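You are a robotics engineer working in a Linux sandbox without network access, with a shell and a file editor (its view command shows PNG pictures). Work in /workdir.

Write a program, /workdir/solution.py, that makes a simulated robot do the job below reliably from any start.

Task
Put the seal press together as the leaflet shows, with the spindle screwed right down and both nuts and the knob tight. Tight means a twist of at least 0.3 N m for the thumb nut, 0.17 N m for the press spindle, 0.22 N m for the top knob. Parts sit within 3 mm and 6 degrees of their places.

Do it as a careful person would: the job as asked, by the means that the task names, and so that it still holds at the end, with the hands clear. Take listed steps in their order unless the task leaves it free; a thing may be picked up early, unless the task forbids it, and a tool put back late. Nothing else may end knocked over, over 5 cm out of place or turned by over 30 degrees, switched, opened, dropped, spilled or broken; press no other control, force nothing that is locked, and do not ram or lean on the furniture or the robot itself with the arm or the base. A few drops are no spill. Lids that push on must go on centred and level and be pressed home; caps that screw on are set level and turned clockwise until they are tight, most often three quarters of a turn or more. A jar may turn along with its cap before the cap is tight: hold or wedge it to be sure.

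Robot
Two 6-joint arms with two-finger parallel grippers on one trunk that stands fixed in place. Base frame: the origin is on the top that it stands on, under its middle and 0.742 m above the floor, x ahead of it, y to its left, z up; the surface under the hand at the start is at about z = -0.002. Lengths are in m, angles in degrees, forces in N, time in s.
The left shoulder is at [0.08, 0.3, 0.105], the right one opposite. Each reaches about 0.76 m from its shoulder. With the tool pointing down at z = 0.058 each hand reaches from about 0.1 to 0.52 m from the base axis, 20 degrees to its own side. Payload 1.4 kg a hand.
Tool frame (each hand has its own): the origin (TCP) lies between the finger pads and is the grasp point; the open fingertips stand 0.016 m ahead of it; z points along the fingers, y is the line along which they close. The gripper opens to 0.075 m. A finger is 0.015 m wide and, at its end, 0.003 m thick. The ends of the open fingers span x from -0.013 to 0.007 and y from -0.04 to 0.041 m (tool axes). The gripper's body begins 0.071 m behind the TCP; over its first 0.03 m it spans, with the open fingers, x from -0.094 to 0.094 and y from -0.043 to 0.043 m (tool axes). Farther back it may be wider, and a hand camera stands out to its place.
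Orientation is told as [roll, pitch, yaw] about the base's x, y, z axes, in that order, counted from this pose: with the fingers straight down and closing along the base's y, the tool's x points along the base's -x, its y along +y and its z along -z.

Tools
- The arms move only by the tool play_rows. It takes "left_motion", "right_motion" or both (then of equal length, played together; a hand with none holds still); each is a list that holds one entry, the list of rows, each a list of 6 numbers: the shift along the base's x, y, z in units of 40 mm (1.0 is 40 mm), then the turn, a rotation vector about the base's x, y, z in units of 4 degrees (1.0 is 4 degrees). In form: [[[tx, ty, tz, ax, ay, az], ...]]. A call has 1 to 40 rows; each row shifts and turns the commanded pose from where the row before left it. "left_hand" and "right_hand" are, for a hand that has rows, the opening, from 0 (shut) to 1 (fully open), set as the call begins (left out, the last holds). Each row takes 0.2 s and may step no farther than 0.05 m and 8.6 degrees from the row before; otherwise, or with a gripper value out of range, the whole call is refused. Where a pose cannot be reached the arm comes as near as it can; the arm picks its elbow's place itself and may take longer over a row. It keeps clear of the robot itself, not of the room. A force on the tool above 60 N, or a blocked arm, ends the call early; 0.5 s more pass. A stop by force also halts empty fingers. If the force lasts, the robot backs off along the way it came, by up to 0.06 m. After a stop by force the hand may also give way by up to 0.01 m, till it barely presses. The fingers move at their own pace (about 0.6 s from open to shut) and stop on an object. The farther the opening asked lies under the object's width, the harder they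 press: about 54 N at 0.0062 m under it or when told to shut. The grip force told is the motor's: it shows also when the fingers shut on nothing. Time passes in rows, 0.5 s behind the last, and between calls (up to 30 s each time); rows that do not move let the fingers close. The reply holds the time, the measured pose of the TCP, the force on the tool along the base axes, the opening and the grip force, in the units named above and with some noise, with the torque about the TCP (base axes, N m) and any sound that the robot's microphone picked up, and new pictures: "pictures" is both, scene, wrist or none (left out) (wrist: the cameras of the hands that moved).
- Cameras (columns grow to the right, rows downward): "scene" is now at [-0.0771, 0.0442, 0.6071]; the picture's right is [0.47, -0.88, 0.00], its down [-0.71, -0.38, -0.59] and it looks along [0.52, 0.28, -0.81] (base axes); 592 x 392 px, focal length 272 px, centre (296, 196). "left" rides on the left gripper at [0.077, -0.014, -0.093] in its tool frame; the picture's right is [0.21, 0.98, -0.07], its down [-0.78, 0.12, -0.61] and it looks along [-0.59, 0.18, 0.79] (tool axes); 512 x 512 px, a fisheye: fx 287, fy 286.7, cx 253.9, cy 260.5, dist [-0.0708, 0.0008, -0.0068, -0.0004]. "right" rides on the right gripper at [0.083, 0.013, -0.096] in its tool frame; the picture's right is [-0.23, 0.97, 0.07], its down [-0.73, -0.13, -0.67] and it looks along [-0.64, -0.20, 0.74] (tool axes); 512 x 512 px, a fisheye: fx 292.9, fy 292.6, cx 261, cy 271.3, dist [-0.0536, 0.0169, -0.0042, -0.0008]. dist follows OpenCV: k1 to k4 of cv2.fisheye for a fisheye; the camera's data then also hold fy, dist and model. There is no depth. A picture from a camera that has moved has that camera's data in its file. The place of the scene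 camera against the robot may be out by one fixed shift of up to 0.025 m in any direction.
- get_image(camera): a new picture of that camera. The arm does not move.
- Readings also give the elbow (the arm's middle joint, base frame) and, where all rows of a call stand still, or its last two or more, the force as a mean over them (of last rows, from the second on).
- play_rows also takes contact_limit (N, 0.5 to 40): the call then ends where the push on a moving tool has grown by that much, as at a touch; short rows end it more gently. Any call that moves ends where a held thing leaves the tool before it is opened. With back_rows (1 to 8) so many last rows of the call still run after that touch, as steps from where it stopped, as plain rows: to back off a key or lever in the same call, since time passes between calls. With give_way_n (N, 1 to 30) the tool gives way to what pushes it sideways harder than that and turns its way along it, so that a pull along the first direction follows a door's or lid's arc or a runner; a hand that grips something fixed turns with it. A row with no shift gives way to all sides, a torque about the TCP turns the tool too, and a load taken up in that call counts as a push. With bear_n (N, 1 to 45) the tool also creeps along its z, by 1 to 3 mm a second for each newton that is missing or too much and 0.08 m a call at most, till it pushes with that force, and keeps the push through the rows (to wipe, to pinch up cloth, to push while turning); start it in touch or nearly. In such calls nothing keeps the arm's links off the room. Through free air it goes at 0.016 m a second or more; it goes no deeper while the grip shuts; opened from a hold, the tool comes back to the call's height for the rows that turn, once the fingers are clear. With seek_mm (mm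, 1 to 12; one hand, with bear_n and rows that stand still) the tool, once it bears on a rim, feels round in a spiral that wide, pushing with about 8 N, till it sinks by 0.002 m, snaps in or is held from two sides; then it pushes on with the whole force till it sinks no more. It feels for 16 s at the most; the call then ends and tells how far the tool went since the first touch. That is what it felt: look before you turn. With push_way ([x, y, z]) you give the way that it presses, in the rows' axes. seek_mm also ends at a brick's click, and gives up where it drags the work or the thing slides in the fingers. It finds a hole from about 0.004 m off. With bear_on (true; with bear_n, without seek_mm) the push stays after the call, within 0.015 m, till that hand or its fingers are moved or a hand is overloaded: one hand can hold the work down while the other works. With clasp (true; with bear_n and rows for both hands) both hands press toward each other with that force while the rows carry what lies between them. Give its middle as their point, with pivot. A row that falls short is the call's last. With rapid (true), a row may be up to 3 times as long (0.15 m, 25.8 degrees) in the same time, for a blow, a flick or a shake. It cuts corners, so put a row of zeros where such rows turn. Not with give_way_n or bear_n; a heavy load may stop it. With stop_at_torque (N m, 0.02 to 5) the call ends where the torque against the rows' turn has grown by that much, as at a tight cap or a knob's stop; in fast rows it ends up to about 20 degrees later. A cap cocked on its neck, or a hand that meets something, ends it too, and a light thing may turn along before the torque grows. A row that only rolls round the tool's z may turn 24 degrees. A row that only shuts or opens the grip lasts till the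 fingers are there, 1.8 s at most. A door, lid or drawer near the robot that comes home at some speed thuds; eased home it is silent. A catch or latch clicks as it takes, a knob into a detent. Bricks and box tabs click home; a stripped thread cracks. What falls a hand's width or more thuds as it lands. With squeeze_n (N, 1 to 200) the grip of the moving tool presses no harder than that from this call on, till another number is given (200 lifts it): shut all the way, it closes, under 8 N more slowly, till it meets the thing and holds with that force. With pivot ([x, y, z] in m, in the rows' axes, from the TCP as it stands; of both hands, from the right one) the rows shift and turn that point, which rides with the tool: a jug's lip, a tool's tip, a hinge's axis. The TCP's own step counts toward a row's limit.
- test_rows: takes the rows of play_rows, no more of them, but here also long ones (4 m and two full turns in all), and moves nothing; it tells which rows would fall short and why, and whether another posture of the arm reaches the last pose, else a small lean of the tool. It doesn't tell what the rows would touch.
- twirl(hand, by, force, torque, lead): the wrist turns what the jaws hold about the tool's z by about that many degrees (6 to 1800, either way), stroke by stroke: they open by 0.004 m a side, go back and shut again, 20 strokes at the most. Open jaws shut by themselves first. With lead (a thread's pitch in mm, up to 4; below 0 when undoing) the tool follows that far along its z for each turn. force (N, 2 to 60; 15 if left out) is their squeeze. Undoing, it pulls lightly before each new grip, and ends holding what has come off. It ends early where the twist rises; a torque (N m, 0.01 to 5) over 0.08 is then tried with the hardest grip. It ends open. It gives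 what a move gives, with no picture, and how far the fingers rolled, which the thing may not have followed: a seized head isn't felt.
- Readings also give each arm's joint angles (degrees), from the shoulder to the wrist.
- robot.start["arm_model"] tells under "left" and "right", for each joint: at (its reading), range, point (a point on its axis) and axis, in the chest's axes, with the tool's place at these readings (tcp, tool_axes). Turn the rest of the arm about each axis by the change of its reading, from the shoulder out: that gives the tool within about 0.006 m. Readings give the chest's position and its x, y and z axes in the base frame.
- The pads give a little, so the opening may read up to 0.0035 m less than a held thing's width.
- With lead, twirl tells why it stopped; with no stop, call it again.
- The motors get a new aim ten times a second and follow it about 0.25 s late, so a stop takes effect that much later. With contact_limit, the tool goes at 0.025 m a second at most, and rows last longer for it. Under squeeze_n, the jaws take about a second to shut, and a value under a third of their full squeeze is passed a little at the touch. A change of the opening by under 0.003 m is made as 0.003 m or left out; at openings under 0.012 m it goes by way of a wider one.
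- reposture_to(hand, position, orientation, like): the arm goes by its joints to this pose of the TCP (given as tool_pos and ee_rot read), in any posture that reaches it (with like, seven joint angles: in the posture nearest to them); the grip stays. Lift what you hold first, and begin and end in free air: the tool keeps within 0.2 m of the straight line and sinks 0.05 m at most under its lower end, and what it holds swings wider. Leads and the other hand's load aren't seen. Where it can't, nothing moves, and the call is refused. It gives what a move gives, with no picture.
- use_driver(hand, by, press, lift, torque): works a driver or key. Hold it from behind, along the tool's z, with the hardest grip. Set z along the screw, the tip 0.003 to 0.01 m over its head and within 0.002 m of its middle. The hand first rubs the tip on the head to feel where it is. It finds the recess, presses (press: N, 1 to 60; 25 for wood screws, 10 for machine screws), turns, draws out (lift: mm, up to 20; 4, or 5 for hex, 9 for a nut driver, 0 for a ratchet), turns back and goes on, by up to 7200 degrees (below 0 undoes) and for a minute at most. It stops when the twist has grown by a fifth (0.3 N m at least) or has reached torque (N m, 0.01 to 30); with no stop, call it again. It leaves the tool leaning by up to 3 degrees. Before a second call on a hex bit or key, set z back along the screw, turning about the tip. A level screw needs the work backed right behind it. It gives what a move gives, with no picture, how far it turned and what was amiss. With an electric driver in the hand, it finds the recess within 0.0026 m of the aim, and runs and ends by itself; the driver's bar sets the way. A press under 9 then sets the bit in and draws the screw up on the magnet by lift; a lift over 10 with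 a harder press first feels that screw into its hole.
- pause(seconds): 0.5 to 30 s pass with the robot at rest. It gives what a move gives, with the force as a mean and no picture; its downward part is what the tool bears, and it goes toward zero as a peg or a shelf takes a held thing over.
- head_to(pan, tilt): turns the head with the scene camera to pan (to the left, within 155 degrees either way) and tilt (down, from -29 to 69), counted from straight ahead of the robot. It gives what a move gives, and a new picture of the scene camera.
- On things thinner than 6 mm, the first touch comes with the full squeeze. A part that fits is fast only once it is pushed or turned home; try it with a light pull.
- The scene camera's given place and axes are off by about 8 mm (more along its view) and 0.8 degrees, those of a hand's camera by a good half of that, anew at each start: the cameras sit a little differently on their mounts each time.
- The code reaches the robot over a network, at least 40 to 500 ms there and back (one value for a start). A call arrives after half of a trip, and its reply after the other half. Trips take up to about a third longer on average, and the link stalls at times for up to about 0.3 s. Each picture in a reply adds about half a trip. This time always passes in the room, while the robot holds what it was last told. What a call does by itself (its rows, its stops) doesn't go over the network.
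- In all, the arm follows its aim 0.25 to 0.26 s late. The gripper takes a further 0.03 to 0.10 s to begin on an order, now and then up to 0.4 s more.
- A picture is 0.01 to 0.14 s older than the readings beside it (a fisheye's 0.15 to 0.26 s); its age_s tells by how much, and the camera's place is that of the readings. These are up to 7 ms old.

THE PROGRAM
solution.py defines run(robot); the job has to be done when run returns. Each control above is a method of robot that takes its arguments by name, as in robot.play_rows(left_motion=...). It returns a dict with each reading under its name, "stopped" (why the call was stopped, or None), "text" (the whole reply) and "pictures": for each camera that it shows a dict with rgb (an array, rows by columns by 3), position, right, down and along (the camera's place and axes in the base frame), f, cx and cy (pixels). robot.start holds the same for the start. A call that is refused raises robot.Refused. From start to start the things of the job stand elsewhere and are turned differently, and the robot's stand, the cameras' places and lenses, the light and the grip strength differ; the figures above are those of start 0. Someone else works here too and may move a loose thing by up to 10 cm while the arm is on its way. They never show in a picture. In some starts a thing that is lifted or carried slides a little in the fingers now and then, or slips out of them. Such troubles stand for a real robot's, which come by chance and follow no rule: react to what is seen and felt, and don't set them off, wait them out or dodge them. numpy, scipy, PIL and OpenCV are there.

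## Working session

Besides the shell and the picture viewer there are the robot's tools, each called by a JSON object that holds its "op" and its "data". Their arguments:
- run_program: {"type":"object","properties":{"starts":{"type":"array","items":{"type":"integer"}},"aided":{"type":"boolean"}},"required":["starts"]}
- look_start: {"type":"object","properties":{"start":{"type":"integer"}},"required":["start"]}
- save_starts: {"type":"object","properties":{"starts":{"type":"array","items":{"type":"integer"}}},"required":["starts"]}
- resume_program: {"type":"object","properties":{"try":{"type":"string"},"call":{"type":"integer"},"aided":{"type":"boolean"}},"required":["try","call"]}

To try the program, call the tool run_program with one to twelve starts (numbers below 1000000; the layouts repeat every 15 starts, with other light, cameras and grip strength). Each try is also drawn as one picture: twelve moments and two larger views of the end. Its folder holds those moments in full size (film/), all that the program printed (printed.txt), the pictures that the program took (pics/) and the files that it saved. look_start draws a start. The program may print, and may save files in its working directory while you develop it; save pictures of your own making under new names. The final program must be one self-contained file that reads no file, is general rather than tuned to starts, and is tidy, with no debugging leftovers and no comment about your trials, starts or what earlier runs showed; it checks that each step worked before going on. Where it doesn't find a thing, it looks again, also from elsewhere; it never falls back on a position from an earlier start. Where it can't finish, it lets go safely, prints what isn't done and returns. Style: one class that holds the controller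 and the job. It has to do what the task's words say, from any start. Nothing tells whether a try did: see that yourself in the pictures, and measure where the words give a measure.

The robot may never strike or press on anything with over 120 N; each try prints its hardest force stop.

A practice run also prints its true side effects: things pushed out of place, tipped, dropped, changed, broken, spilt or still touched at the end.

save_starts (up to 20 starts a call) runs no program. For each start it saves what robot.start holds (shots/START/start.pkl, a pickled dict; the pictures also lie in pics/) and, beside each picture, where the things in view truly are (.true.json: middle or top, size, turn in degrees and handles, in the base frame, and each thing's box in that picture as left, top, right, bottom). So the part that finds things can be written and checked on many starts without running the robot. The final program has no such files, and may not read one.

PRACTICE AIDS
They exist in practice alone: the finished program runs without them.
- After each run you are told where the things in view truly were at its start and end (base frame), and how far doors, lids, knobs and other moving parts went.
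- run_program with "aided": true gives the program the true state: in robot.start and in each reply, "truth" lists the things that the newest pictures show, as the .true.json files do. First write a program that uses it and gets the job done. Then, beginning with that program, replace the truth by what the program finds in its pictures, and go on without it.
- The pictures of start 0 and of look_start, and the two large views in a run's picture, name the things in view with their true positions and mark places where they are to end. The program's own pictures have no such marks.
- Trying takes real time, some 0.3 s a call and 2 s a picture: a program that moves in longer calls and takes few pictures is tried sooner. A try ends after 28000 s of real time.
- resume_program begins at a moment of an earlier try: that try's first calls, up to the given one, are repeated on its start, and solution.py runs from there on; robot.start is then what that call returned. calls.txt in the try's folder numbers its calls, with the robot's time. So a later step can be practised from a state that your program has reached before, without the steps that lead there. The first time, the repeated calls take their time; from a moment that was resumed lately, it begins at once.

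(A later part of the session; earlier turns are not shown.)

View /workdir/runs/041_start85/film.png

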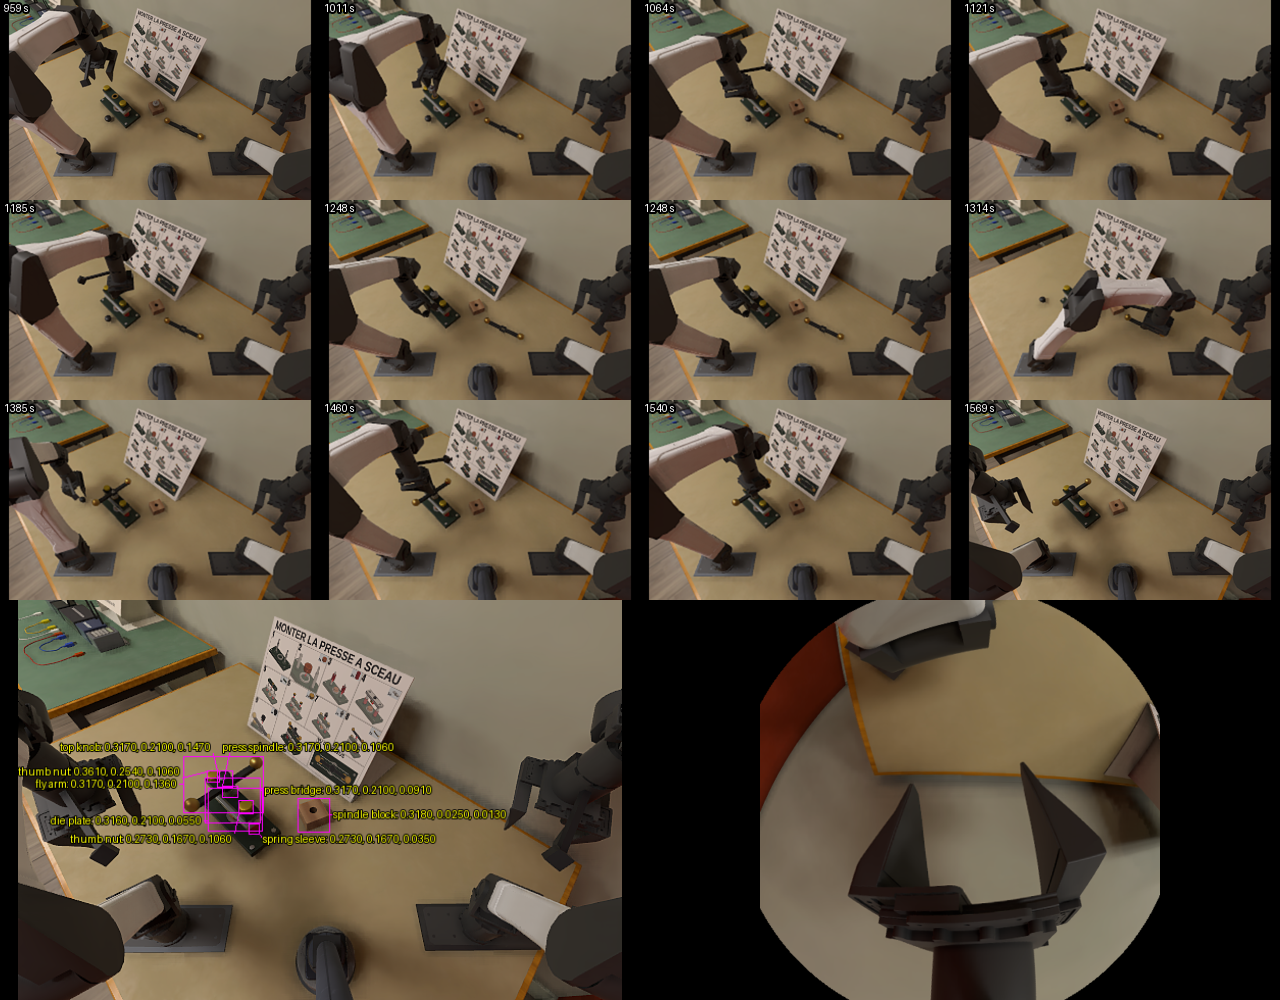

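```bash
cd /workdir && cat src/10_geometry.py src/20_shapes.py src/45_parts.py
```

```text
"""Puts the seal press together: counter die, sleeves, die plate, bridge, nuts, spindle, fly arm, knob.

Every thing is a few convex solids whose outline is fitted to the pictures. All fits feed one
least-squares estimate of the arms' errors, the cameras' mounts, the size of the kit and the places of
the things. The arms are soft, so touch is read from how far the hand stays behind its aim.
"""
from contextlib import suppress
from itertools import product
from types import SimpleNamespace as Record

import cv2
import numpy as np
from scipy.spatial import ConvexHull
from scipy.spatial.transform import Rotation

MM = 1e-3
DEG = np.pi / 180
HANDS = ("left", "right")
X, Y, Z = np.eye(3)


# ---------------------------------------------------------------- poses and cameras

def pose(rotation=np.eye(3), position=(0, 0, 0)):
    """Homogeneous transforms; like the other helpers here it also takes stacks."""
    rotation, position = np.asarray(rotation, float), np.asarray(position, float)
    result = np.zeros(np.broadcast_shapes(rotation.shape[:-2], position.shape[:-1]) + (4, 4))
    result[..., :3, :3], result[..., :3, 3], result[..., 3, 3] = rotation, position, 1
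    return result


def shift(x=0, y=0, z=0):
    return pose(position=np.stack(np.broadcast_arrays(x, y, z), -1))


def turn(axis, angle=1.0):
    vectors = np.asarray(angle, float)[..., None] * axis
    return pose(Rotation.from_rotvec(vectors.reshape(-1, 3)).as_matrix().reshape(vectors.shape + (3,)))


def inverse(frame):
    back = np.swapaxes(frame[..., :3, :3], -1, -2)
    return pose(back, -(back @ frame[..., :3, 3:])[..., 0])


def carry(frame, points):
    """Points given in a frame, in the axes in which that frame is given."""
    origin = frame[:3, 3] if frame.ndim == 2 else frame[..., None, :3, 3]
    return np.asarray(points, float) @ np.swapaxes(frame[..., :3, :3], -1, -2) + origin


def nudge(frame, step):
    return frame @ pose(position=step[..., :3]) @ turn(step[..., 3:])


def gap(first, second):
    """The step, in the first frame's axes, that nudges it onto the second."""
    change = inverse(first) @ second
    return np.concatenate([change[..., :3, 3], Rotation.from_matrix(change[..., :3, :3]).as_rotvec()], -1)


def norm(vectors):
    return np.sqrt((np.asarray(vectors) ** 2).sum(-1))


def unit(vectors):
    return vectors / (norm(vectors)[..., None] + 1e-15)


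def heading(vector):
    return np.arctan2(vector[..., 1], vector[..., 0])


def wrap(angle, period=2 * np.pi):
    return (angle + period / 2) % period - period / 2


def rescaled(frame, factor):
    return pose(frame[..., :3, :3], frame[..., :3, 3] * factor)


DOWN = turn(Y, np.pi)


def lens_gain(picture, angle):
    return np.polyval([*picture["dist"][::-1], 1], np.minimum(angle ** 2, 1.7))


def project(picture, points):
    """Pixels of points that are given in the camera's axes."""
    if picture.get("model") == "fisheye":
        radius = norm(points[..., :2]) + 1e-12
        angle = np.arctan2(radius, points[..., 2])
        gain = angle * lens_gain(picture, angle) / radius
    else:
        gain = 1 / np.maximum(points[..., 2], 0.02)
    focus = np.array([picture["f"], picture.get("fy", picture["f"])])
    return points[..., :2] * gain[..., None] * focus + [picture["cx"] - 0.5, picture["cy"] - 0.5]


def sight_lines(picture, pixels):
    """The ways, in the camera's axes, in which pixels look."""
    focus = np.array([picture["f"], picture.get("fy", picture["f"])])
    flat = (np.asarray(pixels, float) - [picture["cx"] - 0.5, picture["cy"] - 0.5]) / focus
    angle = np.arctan(norm(flat))
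    if picture.get("model") == "fisheye":
        for _ in range(8):
            angle = norm(flat) / lens_gain(picture, angle)
    return np.concatenate([unit(flat) * np.sin(angle)[..., None], np.cos(angle)[..., None]], -1)


def told_camera(picture):
    axes = np.array([picture["right"], picture["down"], picture["along"]]).T
    return pose(Rotation.from_matrix(axes).as_matrix(), picture["position"])


def told_tool(reply, hand):
    spin = Rotation.from_euler("xyz", reply[hand + "_ee_rot"], degrees=True)
    return pose(spin.as_matrix(), reply[hand + "_tool_pos"]) @ DOWN


def sample(image, pixels):
    pixels = np.asarray(pixels, np.float32)
    return cv2.remap(image, pixels[..., 0], pixels[..., 1], cv2.INTER_LINEAR, borderMode=cv2.BORDER_REPLICATE)


# ---------------------------------------------------------------- shapes (in mm, for a kit of size 1)

def solid(paint, corners, spacing=2.2):
    """A convex solid with its faces' planes and with points strung along its edges."""
    corners = np.asarray(corners, float) * MM
    hull = ConvexHull(corners, qhull_options="Qt C-1e-9")
    planes, face = np.unique(hull.equations.round(7), axis=0, return_inverse=True)
    face = face.ravel()
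    marks = []
    for (index, triangle), side in product(enumerate(hull.simplices), range(3)):
        faces = face[index], face[hull.neighbors[index, side]]
        if faces[0] < faces[1]:
            start, end = corners[np.delete(triangle, side)]
            count = int(norm(end - start) / (spacing * MM)) + 1
            run = (end - start) / count
            marks += [[*(start + run * (step + 0.5)), *run, *faces] for step in range(count)]
    marks = np.array(marks)
    middle = corners.mean(0)
    return Record(paint=paint, corners=corners, middle=middle, radius=norm(corners - middle).max(), planes=planes,
                  points=marks[:, :3], runs=marks[:, 3:6], faces=marks[:, 6:].astype(int))


def lathe(paint, profile, x=0, y=0, sides=24):
    angles = np.arange(sides) * 2 * np.pi / sides
    gain = 3 / (2 + np.cos(np.pi / sides))
    return solid(paint, [[x + gain * r * np.cos(a), y + gain * r * np.sin(a), z] for r, z in profile for a in angles])


def disc(paint, radius, z, x=0, y=0, sides=24):
    return lathe(paint, [(radius, z - 0.05), (radius, z + 0.05)], x, y, sides)


def box(paint, length, width, low, high, x=0, y=0, spacing=2.2):
    return solid(paint, list(product((x - length / 2, x + length / 2), (y - width / 2, y + width / 2), (low, high))),
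                 spacing)


def moved(shape, frame, size=1.0):
    grown = frame @ np.diag([size, size, size, 1])
    result = []
    for part in shape:
        normals = part.planes[:, :3] @ frame[:3, :3].T
        result.append(Record(paint=part.paint, corners=carry(grown, part.corners), middle=carry(grown, part.middle),
                             planes=np.c_[normals, size * part.planes[:, 3] - normals @ frame[:3, 3]],
                             radius=size * part.radius, points=carry(grown, part.points),
                             runs=part.runs @ grown[:3, :3].T, faces=part.faces))
    return result


def finger(side):
    cuts = [[(x, side * y, z) for x in (6.5, back) for y in (inner, outer)] for z, back, inner, outer in
            ((13.6, -5.5, -0.17, 2.87), (-12.3, -28.2, 0.54, 7.5), (-55.3, -68.6, 4, 25.4), (-66, -68.6, 4, 25.4))]
    return [solid("finger", cuts[0] + cuts[1]), solid("finger", cuts[1] + cuts[2] + cuts[3])]


POSTS = (-62, 62)
BALL = [(15 * np.sin(a), 12 - 14.9 * np.cos(a)) for a in (np.arange(8) + 0.5) * np.pi / 8]
FINGERS = {side: finger(side) for side in (-1, 1)}
SHAPES = {
    "base": [box("green", 219.8, 89.6, 0.7, 14.7), disc("steel", 27.9, 21.9, sides=36), disc("green", 20.7, 22, sides=36),
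             *(disc("steel", 5.4, 19.2, x, y, 12) for x in (-98.1, 98.1) for y in (-32.1, 32.1)),
             *(lathe("steel", [(6.9, 22), (6.9, 83.7), (5.9, 84.7)], x, sides=16) for x in POSTS),
             *(lathe("steel", [(3.9, 84.7), (3.9, 108.1), (3.1, 108.9)], x, sides=16) for x in POSTS)],
    "die": [lathe("copper", [(19.5, 0), (20, 1), (20, 17.2), (19.2, 18)], sides=32)],
    "sleeve": [lathe("red", [(12.5, 0), (12.5, 34)]), disc("hole", 7.5, 34)],
    "plate": [box("polish", 156, 41.6, 14.2, 28.3), lathe("black", [(10.9, 28.3), (10.9, 34)]),
              lathe("brass", [(19.8, 0), (19.8, 14.2)]), *(disc("hole", 7.8, z, x) for x in POSTS for z in (14.2, 28.3))],
    "bridge": [box("green", 156, 35.7, 0, 18.1), lathe("brass", [(14.9, 18.1), (14.9, 22.3)]), disc("hole", 8.6, 22.3),
               disc("hole", 8.6, 0), *(disc("hole", 4.8, z, x, sides=12) for x in POSTS for z in (0, 18.1))],
    "nut": [lathe("brass", [(13.5, 5.3), (14.2, 6), (14.2, 15.3), (13.5, 16)], sides=32), lathe("brass", [(8, 0), (8, 5.3)]),
            disc("hole", 4.2, 0, sides=12)],
    "spindle": [lathe("steel", [(15.1, 29.8), (15.8, 30.5), (15.8, 49.2), (15.1, 49.9)], sides=32),
                lathe("thread", [(7.3, 0), (7.3, 29.8)], sides=16), box("square", 11.3, 11.3, 49.9, 58.4),
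                lathe("square", [(3.8, 58.4), (3.8, 66.2), (3.2, 66.8)], sides=16)],
    "fly arm": [box("black", 146, 15.8, 0, 9.8), box("black", 25.9, 25.9, 0, 9.9),
                *(lathe("brass", BALL, x, sides=18) for x in (-82, 82))],
    "knob": [lathe("black", [(10, 10.6), (14.4, 11.8), (14.4, 23), (13.4, 24.6), (6, 28)]), lathe("black", [(9.8, 0), (9.8, 10.6)])],
    "block": [box("wood", 60, 60, 0, 35.4)],
}
PALE = ("steel", "thread", "square", "polish", "wood")  # paints that may look much like the table
ROUND = ("die", "sleeve", "nut", "knob", "spindle")



# ---------------------------------------------------------------- the parts (in mm, for a kit of size 1)

def part(grip, width, seat, gates, squeeze=200, pitch=0, twist=0):
    """grip: height at which it is held. seat and gates: height of its foot when it is home, and where it may catch on
    the way there. twist: what counts as tight (N m)."""
    return Record(grip=grip, width=width, seat=seat, gates=gates, squeeze=squeeze, pitch=pitch, twist=twist)


PARTS = {
    "die": part(16, 40, 16, (22,)),
    "sleeve": part(25, 25, 22, (109, 84), squeeze=20),
    "plate": part(20, 42, 42, (95, 70)),
    "bridge": part(10, 36, 84, (109,)),
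    "nut": part(11, 27.2, 102, (109,), pitch=1.25, twist=0.3),
    "spindle": part(41, 31, 76, (106,), pitch=2, twist=0.17),
    "fly arm": part(8.5, 26, 127, (143, 135)),
    "knob": part(17.5, 29, 136, (143,), pitch=1.25, twist=0.22),
}
STEPS = (("die", 0), ("sleeve", -62), ("sleeve", 62), ("plate", 0), ("bridge", 0), ("nut", -62), ("nut", 62),
         ("spindle", 0), ("fly arm", 0), ("knob", 0))
MIDDLES = {"base": 0, "block": 17.5 * MM, **{kind: PARTS[kind].grip * MM for kind in PARTS}}
KIT = ("base", "bridge", "fly arm", "plate", "block", "die", "sleeve", "sleeve", "knob", "nut", "nut", "spindle")
FACES = {"spindle": (90, 0), "sleeve": (0, 90), "knob": (0, 68, 90), "nut": (0, 90, 180), "die": (0, 90),
         "plate": (0, 90, 180), "bridge": (0, 90, 180), "fly arm": (0, 80, 180)}  # how far it may lie tipped over
HEIGHTS = {"plate": 34, "bridge": 22.3, "fly arm": 10}  # of the long parts, at their middles
CLEAR = {**dict.fromkeys(KIT, 0.7), "spindle": 0.52, "block": 0.6, "bridge": 0.62, "plate": 0.66}  # how much outline has to show
CAPS = ("nut", "knob")  # they stay on only once their thread has caught
SPINDLE_THREAD = 16  # the spindle rests less than this above its seat before it is screwed in
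HOME_WITHIN = 0.0028
ENDS = {"plate": (-66, 66), "bridge": (-66, 66), "fly arm": (-82, 82)}
HOSTS = {"spindle": "bridge", "fly arm": "spindle", "knob": "spindle"}
SEARCH = [0.75 * MM * n ** 0.65 * np.array([np.cos(2.4 * n), np.sin(2.4 * n)]) for n in (0, *range(15))]  # a spiral


def tipped(kind, face, slope=0):
    """The pose of a thing, from its middle, that has tipped over that far. Long things roll about their length, and slope
    where they lean on something."""
    return turn(Y, slope * DEG) @ turn(Y if kind in ROUND else X, face * DEG) @ shift(z=-MIDDLES[kind])


def is_leaning(kind, place):
    return kind in HEIGHTS and abs(place[2, 0]) > 0.12
```

```bash
cd /workdir && cat src/30_fit.py src/35_detect.py src/40_arm.py
```

```text
# ---------------------------------------------------------------- fitting outlines

def cast(shape, eye, ways):
    """How far each ray goes, and which solid it meets first (-1 for none)."""
    depth, which = np.full(len(ways), np.inf), np.full(len(ways), -1)
    for index, part in enumerate(shape):
        towards = part.middle - eye
        near = np.flatnonzero(towards @ towards - (ways @ towards) ** 2 < part.radius ** 2)
        if len(near):
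            slope = ways[near] @ part.planes[:, :3].T + 1e-12
            reach = -(part.planes[:, :3] @ eye + part.planes[:, 3]) / slope
            enter = np.where(slope < 0, reach, 0).max(1)
            hit = (enter < np.where(slope > 0, reach, np.inf).min(1)) & (enter < depth[near])
            depth[near[hit]], which[near[hit]] = enter[hit], index
    return depth, which


def outline(shape, eye, around=()):
    """Visible points where the paint changes, with the outline's run, its outward way and the contrast to expect."""
    rims = []
    for index, part in enumerate(shape):
        front = (part.planes[:, :3] @ eye + part.planes[:, 3] > 0)[part.faces]
        rim = front[:, 0] != front[:, 1]
        rims.append((part.points[rim], part.runs[rim], np.full(rim.sum(), index)))
    points, runs, owner = map(np.concatenate, zip(*rims))
    outward = unit(np.cross(runs, points - eye))
    outward *= np.sign(((points - np.array([part.middle for part in shape])[owner]) * outward).sum(1))[:, None]
    sights = np.vstack([points + 0.4 * MM * outward, points - 0.2 * MM * outward]) - eye
    depth, which = (values.reshape(2, -1) for values in cast([*shape, *around], eye, unit(sights)))
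    paints = np.array([part.paint for part in [*shape, *around]] + [""])
    seen = (depth[0] > norm(points - eye) - 1.2 * MM) & (paints[which[0]] != paints[owner]) & (which[1] == owner)
    return points[seen], runs[seen], outward[seen], np.where(np.isin(paints[owner[seen]], PALE), 5, 9)


def unshaded(colours, ground):
    """Stresses what a shadow on that ground can't explain."""
    ground = unit(ground)
    return 2.2 * colours - 1.4 * ground * (colours * ground).sum(-1, keepdims=True)


def find_edges(picture, marks, frame, reach, free):
    """For each point of an outline, the likeliest edge in the picture within reach (pixels)."""
    points, runs, outward, contrast = marks
    if len(points) < 6:
        return None
    pixels, ahead, beside = project(picture, carry(frame, [points, points + runs / 10, points + 0.1 * MM * outward]))
    along = unit(ahead - pixels)
    across = along[:, ::-1] * [1, -1]
    gain = ((beside - pixels) * across).sum(1) / (0.1 * MM)
    length = np.minimum(10 * norm(ahead - pixels), 4)
    keep = (sample(free, pixels[None])[0] > 0) & (length > 0.15)
    if keep.sum() < 6:
        return None
    shown = length[keep].sum() / length.sum()
    points, outward, contrast, pixels, along, across, gain, length = (
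        values[keep] for values in (points, outward, contrast, pixels, along, across, gain, length))
    steps = np.arange(-np.ceil(reach) - 1.5, np.ceil(reach) + 1.6, 0.5)
    line = pixels[:, None] + steps[:, None] * across[:, None]
    profile = sum(sample(picture["light"], line + side * along[:, None]) for side in (-1, 0, 1)) / 3
    behind = np.where(gain[:, None] > 0, profile[:, -4:].mean(1), profile[:, :4].mean(1))[:, None]
    slope = norm(unshaded(profile[:, 2:] - profile[:, :-2], behind))
    tone = unshaded(160 * np.sqrt(profile + 0.01), np.sqrt(behind + 0.01))
    peak = (slope[:, 1:-1] >= slope[:, :-2]) & (slope[:, 1:-1] > slope[:, 2:]) & (sample(free, line)[:, 2:-2] > 0)
    strength = norm(tone[:, 3:-1] - tone[:, 1:-3]) * peak
    steps = steps[2:-2]
    rows, best = np.arange(len(pixels)), (strength ** 0.7 * np.exp(-(steps / reach) ** 2)).argmax(1)
    before, top, after = (slope[rows, best + step] for step in range(3))
    offset = steps[best] + np.clip(0.25 * (before - after) / np.minimum(before - 2 * top + after, -1e-9), -0.25, 0.25)
    return Record(pixels=pixels, across=across, length=length, shown=shown, offset=offset,
                  weight=length * np.clip(strength[rows, best] / contrast - 0.35, 0, 1),
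                  slopes=np.c_[outward, np.cross(points, outward)] * gain[:, None])


def fit_outline(picture, marks, start, prior, doubt, reaches, free):
    """Moves an outline onto the picture's edges. Poses are in the camera's axes; doubt is the prior's covariance.
    The score is the share of the outline that shows; it has to show in every direction."""
    belief = np.linalg.inv(doubt)
    frame, edges = start, None
    for reach in reaches:
        edges = find_edges(picture, marks, frame, reach, free)
        if edges is None:
            return None
        pull = belief @ gap(prior, frame)
        edges.miss = edges.offset
        for width in np.linspace(reach / 2, max(reach / 6, 0.45), 5):
            weight = edges.weight / 3 / (1 + (edges.miss / width) ** 2 / 2) ** 2 / max(width, 1.0) ** 2
            edges.knowledge = edges.slopes.T @ (edges.slopes * weight[:, None])
            step = np.linalg.solve(edges.knowledge + belief, edges.slopes.T @ (weight * edges.offset) - pull)
            edges.miss = edges.offset - edges.slopes @ step
        frame = nudge(frame, step)
    edges.frame = frame
    edges.support = edges.weight * np.exp(-edges.miss ** 2 / 2)
    facing = (edges.across @ turn(Z, np.arange(12) * 15 * DEG)[:, :2, 0].T) ** 4
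    weakest = ((edges.support @ facing + 2) / (edges.length @ facing + 2)).min()
    edges.score = min(edges.support.sum() / edges.length.sum(), 1.5 * weakest)
    return edges


def square_vote(picture, frame):
    """A complex number whose angle is four times the turn of the spindle's square against that frame."""
    tone, square, vote = np.sqrt(picture["light"]), SHAPES["spindle"][2], 0
    for spin in np.arange(30) * 3 * DEG:
        turned = frame @ turn(Z, spin)
        eye = inverse(turned)[:3, 3]
        seen = cast(SHAPES["spindle"], eye, unit(square.points - eye))[0] > norm(square.points - eye) - 0.5 * MM
        pixels, ahead = project(picture, carry(turned, [square.points[seen], (square.points + square.runs)[seen]]))
        along = unit(ahead - pixels)[:, None]
        line = pixels[:, None] + np.arange(-2, 3)[:, None] * along[..., ::-1] * [1, -1]
        before, after = sample(tone, line - along), sample(tone, line + along)
        sharpness = norm(np.diff(before + after, axis=1)).max(1) - norm(after - before).max(1)
        vote += max(sharpness.mean(), 0) ** 2 * np.exp(4j * spin)
    return vote


def blot(mask, picture, shape, frame, rim=3):
    """Clears a shape, given in the camera's axes, and a rim round it out of a mask."""
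    for part in shape:
        points = carry(frame, np.vstack([part.corners, part.points[::3]]))
        points = unit(points[points[:, 2] > 0.005])
        if len(points) > 2:
            ring = points[cv2.convexHull(np.float32(points[:, :2] / points[:, 2:]), returnPoints=False).ravel()]
            ring = np.linspace(ring, np.roll(ring, -1, 0), 8, axis=1).reshape(-1, 3)
            pixels = [project(picture, ring).round().astype(np.int32)]
            cv2.polylines(cv2.fillPoly(mask, pixels, 0), pixels, True, 0, 2 * rim)
    return mask



# ---------------------------------------------------------------- colours

PAINTS = {  # logarithms of red to green, of green to blue and of brightness to the table's: their means and spreads
    "black": ((0.12, 0.05, -1.8), (0.2, 0.22, 0.75)), "hole": ((0.7, 0.1, -2), (1.5, 0.8, 0.9)),
    "green": ((-0.3, 0.24, -1.7), (0.25, 0.24, 0.7)), "brass": ((0.55, 1.25, -0.8), (0.3, 0.5, 0.75)),
    "copper": ((1.17, 0.75, -1.15), (0.32, 0.42, 0.7)), "red": ((1.6, 0.1, -1.15), (0.45, 0.45, 0.7)),
    "steel": ((0.1, 0.05, -0.5), (0.22, 0.25, 0.9)), "square": ((0.08, 0, -0.35), (0.22, 0.25, 0.9)),
    "thread": ((0.08, 0, -0.1), (0.22, 0.25, 0.9)), "polish": ((0.17, 0, 0), (0.3, 0.3, 0.7)),
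    "wood": ((0.5, 0.85, -0.6), (0.22, 0.45, 0.7)),
}


def tints(light, ground):
    """The colours as PAINTS gives them; half of the table's own tint is taken for the camera's cast."""
    light = light / np.sqrt(ground * ground.mean(-1, keepdims=True))
    red, green, blue = np.moveaxis(np.log(light + 0.03 + 0.03 * light.mean(-1, keepdims=True)), -1, 0)
    return np.stack([red - green, green - blue, (red + green + blue) / 3], -1)


def paint_maps(picture, table, span):
    """How much each pixel looks like each paint (and unlike the table within span pixels of it), and like a rim."""
    filled = np.where(table[..., None], picture["rgb"], np.median(picture["rgb"][table > 0], 0).astype(np.uint8))
    ground = (cv2.medianBlur(filled, 2 * min(int(span), 120) + 1) / np.float32(160)) ** 2.2 + 1e-3
    tint, width = tints(picture["light"], ground), max(int(span / 40), 1) * 2 + 1
    plain = np.exp(-norm((tint - tints(ground, ground)) / np.float32([0.25, 0.3, 0.6])) ** 2)
    rough = np.clip(norm(cv2.morphologyEx(tint, cv2.MORPH_GRADIENT, np.ones((width, width)))) / 0.6 - 0.1, 0.05, 1)
    odd = {"polish": 1 - 0.4 * plain, "steel": rough, "thread": rough, "square": rough}
    return {"rim": rough, **{paint: odd.get(paint, 1 - 0.9 * plain) * np.exp(-norm((tint - mean) / spread) ** 2 / 6)
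                             for paint, (mean, spread) in zip(PAINTS, np.float32(list(PAINTS.values())))}}


def top_points(shape, reach, count):
    """For each paint and for the rim, some points that show it from above within that reach of the origin."""
    grid = np.stack(np.meshgrid(np.arange(-114, 115, 2), np.arange(-48, 49, 2), 0), -1)[:, :, 0] * MM
    ways = unit(grid.reshape(-1, 3) - 10 * Z)
    depth, which = cast(shape, 10 * Z, ways)
    rim = cv2.erode(np.uint8(which >= 0).reshape(grid.shape[:2]), np.ones((3, 3))).ravel() == 0
    near = np.random.default_rng(0).permutation(np.flatnonzero((which >= 0) & (norm(grid).ravel() < reach)))
    points, paints = 10 * Z + ways[near] * depth[near, None], np.array([part.paint for part in shape])[which[near]]
    groups = {"rim": rim[near], **{paint: paints == paint for paint in np.unique(paints)}}
    return {paint: points[group][:count] for paint, group in groups.items() if group.any()}


def paint_shares(picture, maps, probes, frames):
    """How well each paint bears out each of these poses (in the camera's axes)."""
    return np.array([sample(maps[paint], project(picture, carry(frames, points))).mean(1) for paint, points in probes.items()])


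def leaflet_face(across, up):
    """Points of a leaflet of width 1, from the middle of its front edge."""
    return np.stack([across, 0.36 * up, 0.015 + 0.617 * up], -1)


def find_leaflet(picture, frame):
    """Pose and width of the leaflet, a sheet with print up to its edges that stands behind that frame and faces it."""
    tone = np.log(picture["light"] + 0.02)
    paper = cv2.morphologyEx(tone, cv2.MORPH_CLOSE, np.ones((7, 7)))
    ink = np.float32((paper - tone).mean(2) > 0.15) * picture["free"]
    ink = np.minimum(4 * cv2.GaussianBlur(ink, (0, 0), 4), 1)
    run = np.linspace(-0.47, 0.47, 12)
    rim = np.vstack([np.c_[run, 0 * run + side][:, ::order] for side in (-0.5, 0.5) for order in (1, -1)])
    marks = leaflet_face(*np.vstack([rim * scale + [0, 0.5] for scale in (0.5, 0.8, 1.15, 0.985, 1.015)]).T)
    random, span = np.random.default_rng(0), np.array([0.3, 0.12, 15 * DEG, 0.07])
    guesses = random.uniform(-1, 1, (10000, 4))
    for spread in 0.15 * 0.8 ** np.arange(12):
        x, y, spin, width = ([0, 0.24, 0, 0.42] + span * guesses.clip(-1, 1)).T
        poses = shift(x, y) @ turn(Z, spin)
        pixels = project(picture, carry(frame @ poses, marks * width[:, None, None]))
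        inks, tones = sample(ink, pixels).reshape(-1, 5, len(rim)), sample(paper, pixels).reshape(-1, 5, len(rim), 3)
        edge = np.minimum(norm(tones[:, 3] - tones[:, 4]), 1) ** 0.5 * sample(picture["free"], pixels[:, -len(rim):])
        order = np.argsort(-(inks[:, 0] + inks[:, 1] - inks[:, 2] + 2 * edge).mean(1))[:100]
        guesses = np.vstack([guesses[order], guesses[order.repeat(20)] + spread * random.normal(size=(2000, 4))])
    return poses[order[0]], width[order[0]]

# ---------------------------------------------------------------- the arms

BONES = (((0, 0, 0), Z), ((0.02, 0, 0), Y), ((0, 0, 0.264), Y), ((-0.06, 0, 0.245), Y), ((0, 0, 0.074), -X), ((0, 0, 0), Z))
HAND = shift(0.044, 0, 0.1663)
LIMITS = np.array([[-145, -85, 30, -86, -85, -115], [145, 115, 160, 86, 85, 115]]) * DEG
HOME = np.array([0, 24.8, 73, 82.2, 0, 0]) * DEG
PARKING = np.array([30, -35, 115, 84, 0, 0]) * DEG
MASSES = ((1, 1.2, (0, 0, 0.13)), (2, 0.85, (-0.03, 0, 0.12)), (3, 0.8, (0, 0, 0.066)), (5, 0.5, (0, 0, 0.076)))
DEAD_BAND = np.array([0.17, 0.29, 0.16, 0.52, 0.47, 0.58]) * DEG  # how far a joint trails its aim
PLAY = np.array([0.11, 0.05, 0.02, 0.04, 0.04, 0.04]) * DEG  # the share of that which the readings don't show
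FULL_OPENING = 0.075
BLOCKED = 19  # a force that the joints' friction can't explain
FORK = 0.013  # the opening for pushing a part
STEEPEST = 47 * DEG  # how far the hand may lean where it grips on the table
PALM = [box("finger", 100, 92, -100, -65, -44)]
LIMBS = {1: [box("robot", 76, 90, -35, 300, spacing=20)], 2: [box("robot", 76, 80, -35, 280, -60, spacing=20)],
         3: [box("robot", 130, 76, -30, 110, -25, spacing=20)],
         6: [box("robot", 200, 130, -160, -45, 3, spacing=20), box("robot", 66, 110, -45, 16, -26, spacing=20)]}
NECK = [lathe("robot", [(58, -20), (58, 25)], sides=12), lathe("robot", [(36, 0), (36, 110)], sides=12),
        *moved([lathe("robot", [(26, 0), (26, 450)], sides=12)], shift(z=0.08) @ turn(Y, -19 * DEG))]
TABLE = [box("table", 3000, 3000, -200, 0, spacing=500)]


def beads(start, end, count, radius):
    return np.c_[np.linspace(start, end, count), np.full(count, radius)] * MM


ARM_BEADS = {1: beads((0, 0, 130), (0, 0, 264), 3, 42), 2: beads((-60, 0, 0), (-60, 0, 245), 6, 38),
             3: beads((-55, 0, 70), (0, 0, 70), 2, 42), 5: beads((0, 0, 25), (0, 0, 60), 2, 36)}
HAND_BEADS = np.vstack([*(beads((-84, y, -64), (-8, y, -79), 4, 14) for y in (-34, -11, 11, 34)),
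                        beads((15, 0, -100), (60, 0, -100), 3, 12)])
FINGER_BEADS = np.vstack([beads((5, 1.5, 13), (5, 2, -12), 6, 1.5), beads((-4, 1.5, 13), (-26, 2, -12), 7, 1.5),
                          beads((4, 3, 2), (4, 5, -12), 3, 2.5), beads((-12, 3, 2), (-25, 5, -12), 3, 2.5),
                          *(beads((x, y, -20), (far, out, -56), 5, 4) for x, far in ((2, 2), (-14, -31), (-30, -64))
                            for y, out in ((5, 8), (7, 21)))])


def skeleton(joints):
    """The frames of the six links and of the tool, from the arm's foot."""
    frames = [np.eye(4)]
    for (bone, axis), angle in zip(BONES, np.moveaxis(joints, -1, 0)):
        frames.append(frames[-1] @ shift(*bone) @ turn(axis, angle))
    return frames[1:] + [frames[-1] @ HAND]


def fold(radius, height):
    """Shoulder and elbow angles that put the end of the forearm there."""
    upper, fore = 0.264, np.hypot(0.06, 0.245)
    bend = np.arccos(np.clip((radius ** 2 + height ** 2 - upper ** 2 - fore ** 2) / (2 * upper * fore), -1, 1))
    shoulder = np.arctan2(radius, height) - np.arctan2(fore * np.sin(bend), upper + fore * np.cos(bend))
    return shoulder, bend + np.arctan2(0.06, 0.245)


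def solve_joints(tool):
    wrist = (tool @ inverse(HAND))[..., :3, 3]
    swing = heading(wrist)
    axes = turn(Z, -swing) @ tool
    pitch = np.arctan2(axes[..., 0, 2], axes[..., 2, 2]) % (2 * np.pi)
    lean, roll = np.arcsin(np.clip(axes[..., 1, 2], -1, 1)), np.arctan2(axes[..., 1, 0], axes[..., 1, 1])
    shoulder, elbow = fold(norm(wrist[..., :2]) - 0.02 - 0.074 * np.sin(pitch), wrist[..., 2] - 0.074 * np.cos(pitch))
    return np.stack([swing, shoulder, elbow, pitch - shoulder - elbow, lean, roll], -1)


def joint_room(joints):
    return np.minimum(joints - LIMITS[0], LIMITS[1] - joints).min(-1)


def weight_torques(joints):
    frames, torques = skeleton(joints), np.zeros(np.shape(joints))
    for link, mass, centre in MASSES:
        centre = (frames[link] @ shift(*centre))[..., :3, 3]
        for joint in range(1, min(link, 4) + 1):
            lever, axis = centre - frames[joint][..., :3, 3], frames[joint][..., :3, :3] @ BONES[joint][1]
            torques[..., joint] += 9.81 * mass * (lever[..., 0] * axis[..., 1] - lever[..., 1] * axis[..., 0])
    return torques


def hoist(joints, height, radius):
    """The posture with the end of the forearm at least that high and at most that far out."""
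    radius_now, _, height_now = skeleton(joints * [0, 1, 1, 1, 1, 1])[3][:3, 3]
    shoulder, elbow = fold(min(radius_now, radius) - 0.02, max(height_now, height))
    return np.array([joints[0], shoulder, elbow, min(joints[1:4].sum() - shoulder - elbow, 80 * DEG), *joints[4:]])


def spread_rows(corners, stride=1.0):
    """Postures, one for each row, along straight lines of the joints; they begin and end gently."""
    fine = np.vstack([np.linspace(start, end, 12) for start, end in zip(corners, corners[1:])])
    tools = skeleton(fine)[-1]
    steps = gap(tools[:-1], tools[1:])
    effort = np.r_[0, np.cumsum(np.maximum(norm(steps[:, :3]) / 0.046, norm(steps[:, 3:]) / (7.5 * DEG)))]
    count = int(effort[-1] / stride + min(2.4, 1 + 2 * effort[-1]))
    speed = np.minimum(np.minimum(np.arange(count), np.arange(count)[::-1]) * 0.4 + 0.45, 1)
    marks = np.cumsum(speed) / speed.sum() * effort[-1]
    return np.stack([np.interp(marks, effort, column) for column in fine.T], -1)


def room_between(points, radii, solids, enough=0.04):
    """For each set of beads, its distance from the nearest solid."""
    room = np.full(points.shape[:-1], enough)
    radii = np.broadcast_to(radii, room.shape)
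    low, high = points.min((0, 1)) - enough - radii.max(), points.max((0, 1)) + enough + radii.max()
    for part in solids:
        if (part.corners.max(0) > low).all() and (part.corners.min(0) < high).all():
            near = ((points - part.middle) ** 2) @ np.ones(3) < (part.radius + radii + enough) ** 2
            outside = (points[near] @ part.planes[:, :3].T + part.planes[:, 3]).max(1)
            room[near] = np.minimum(room[near], outside - radii[near])
    return room.min(1)
```

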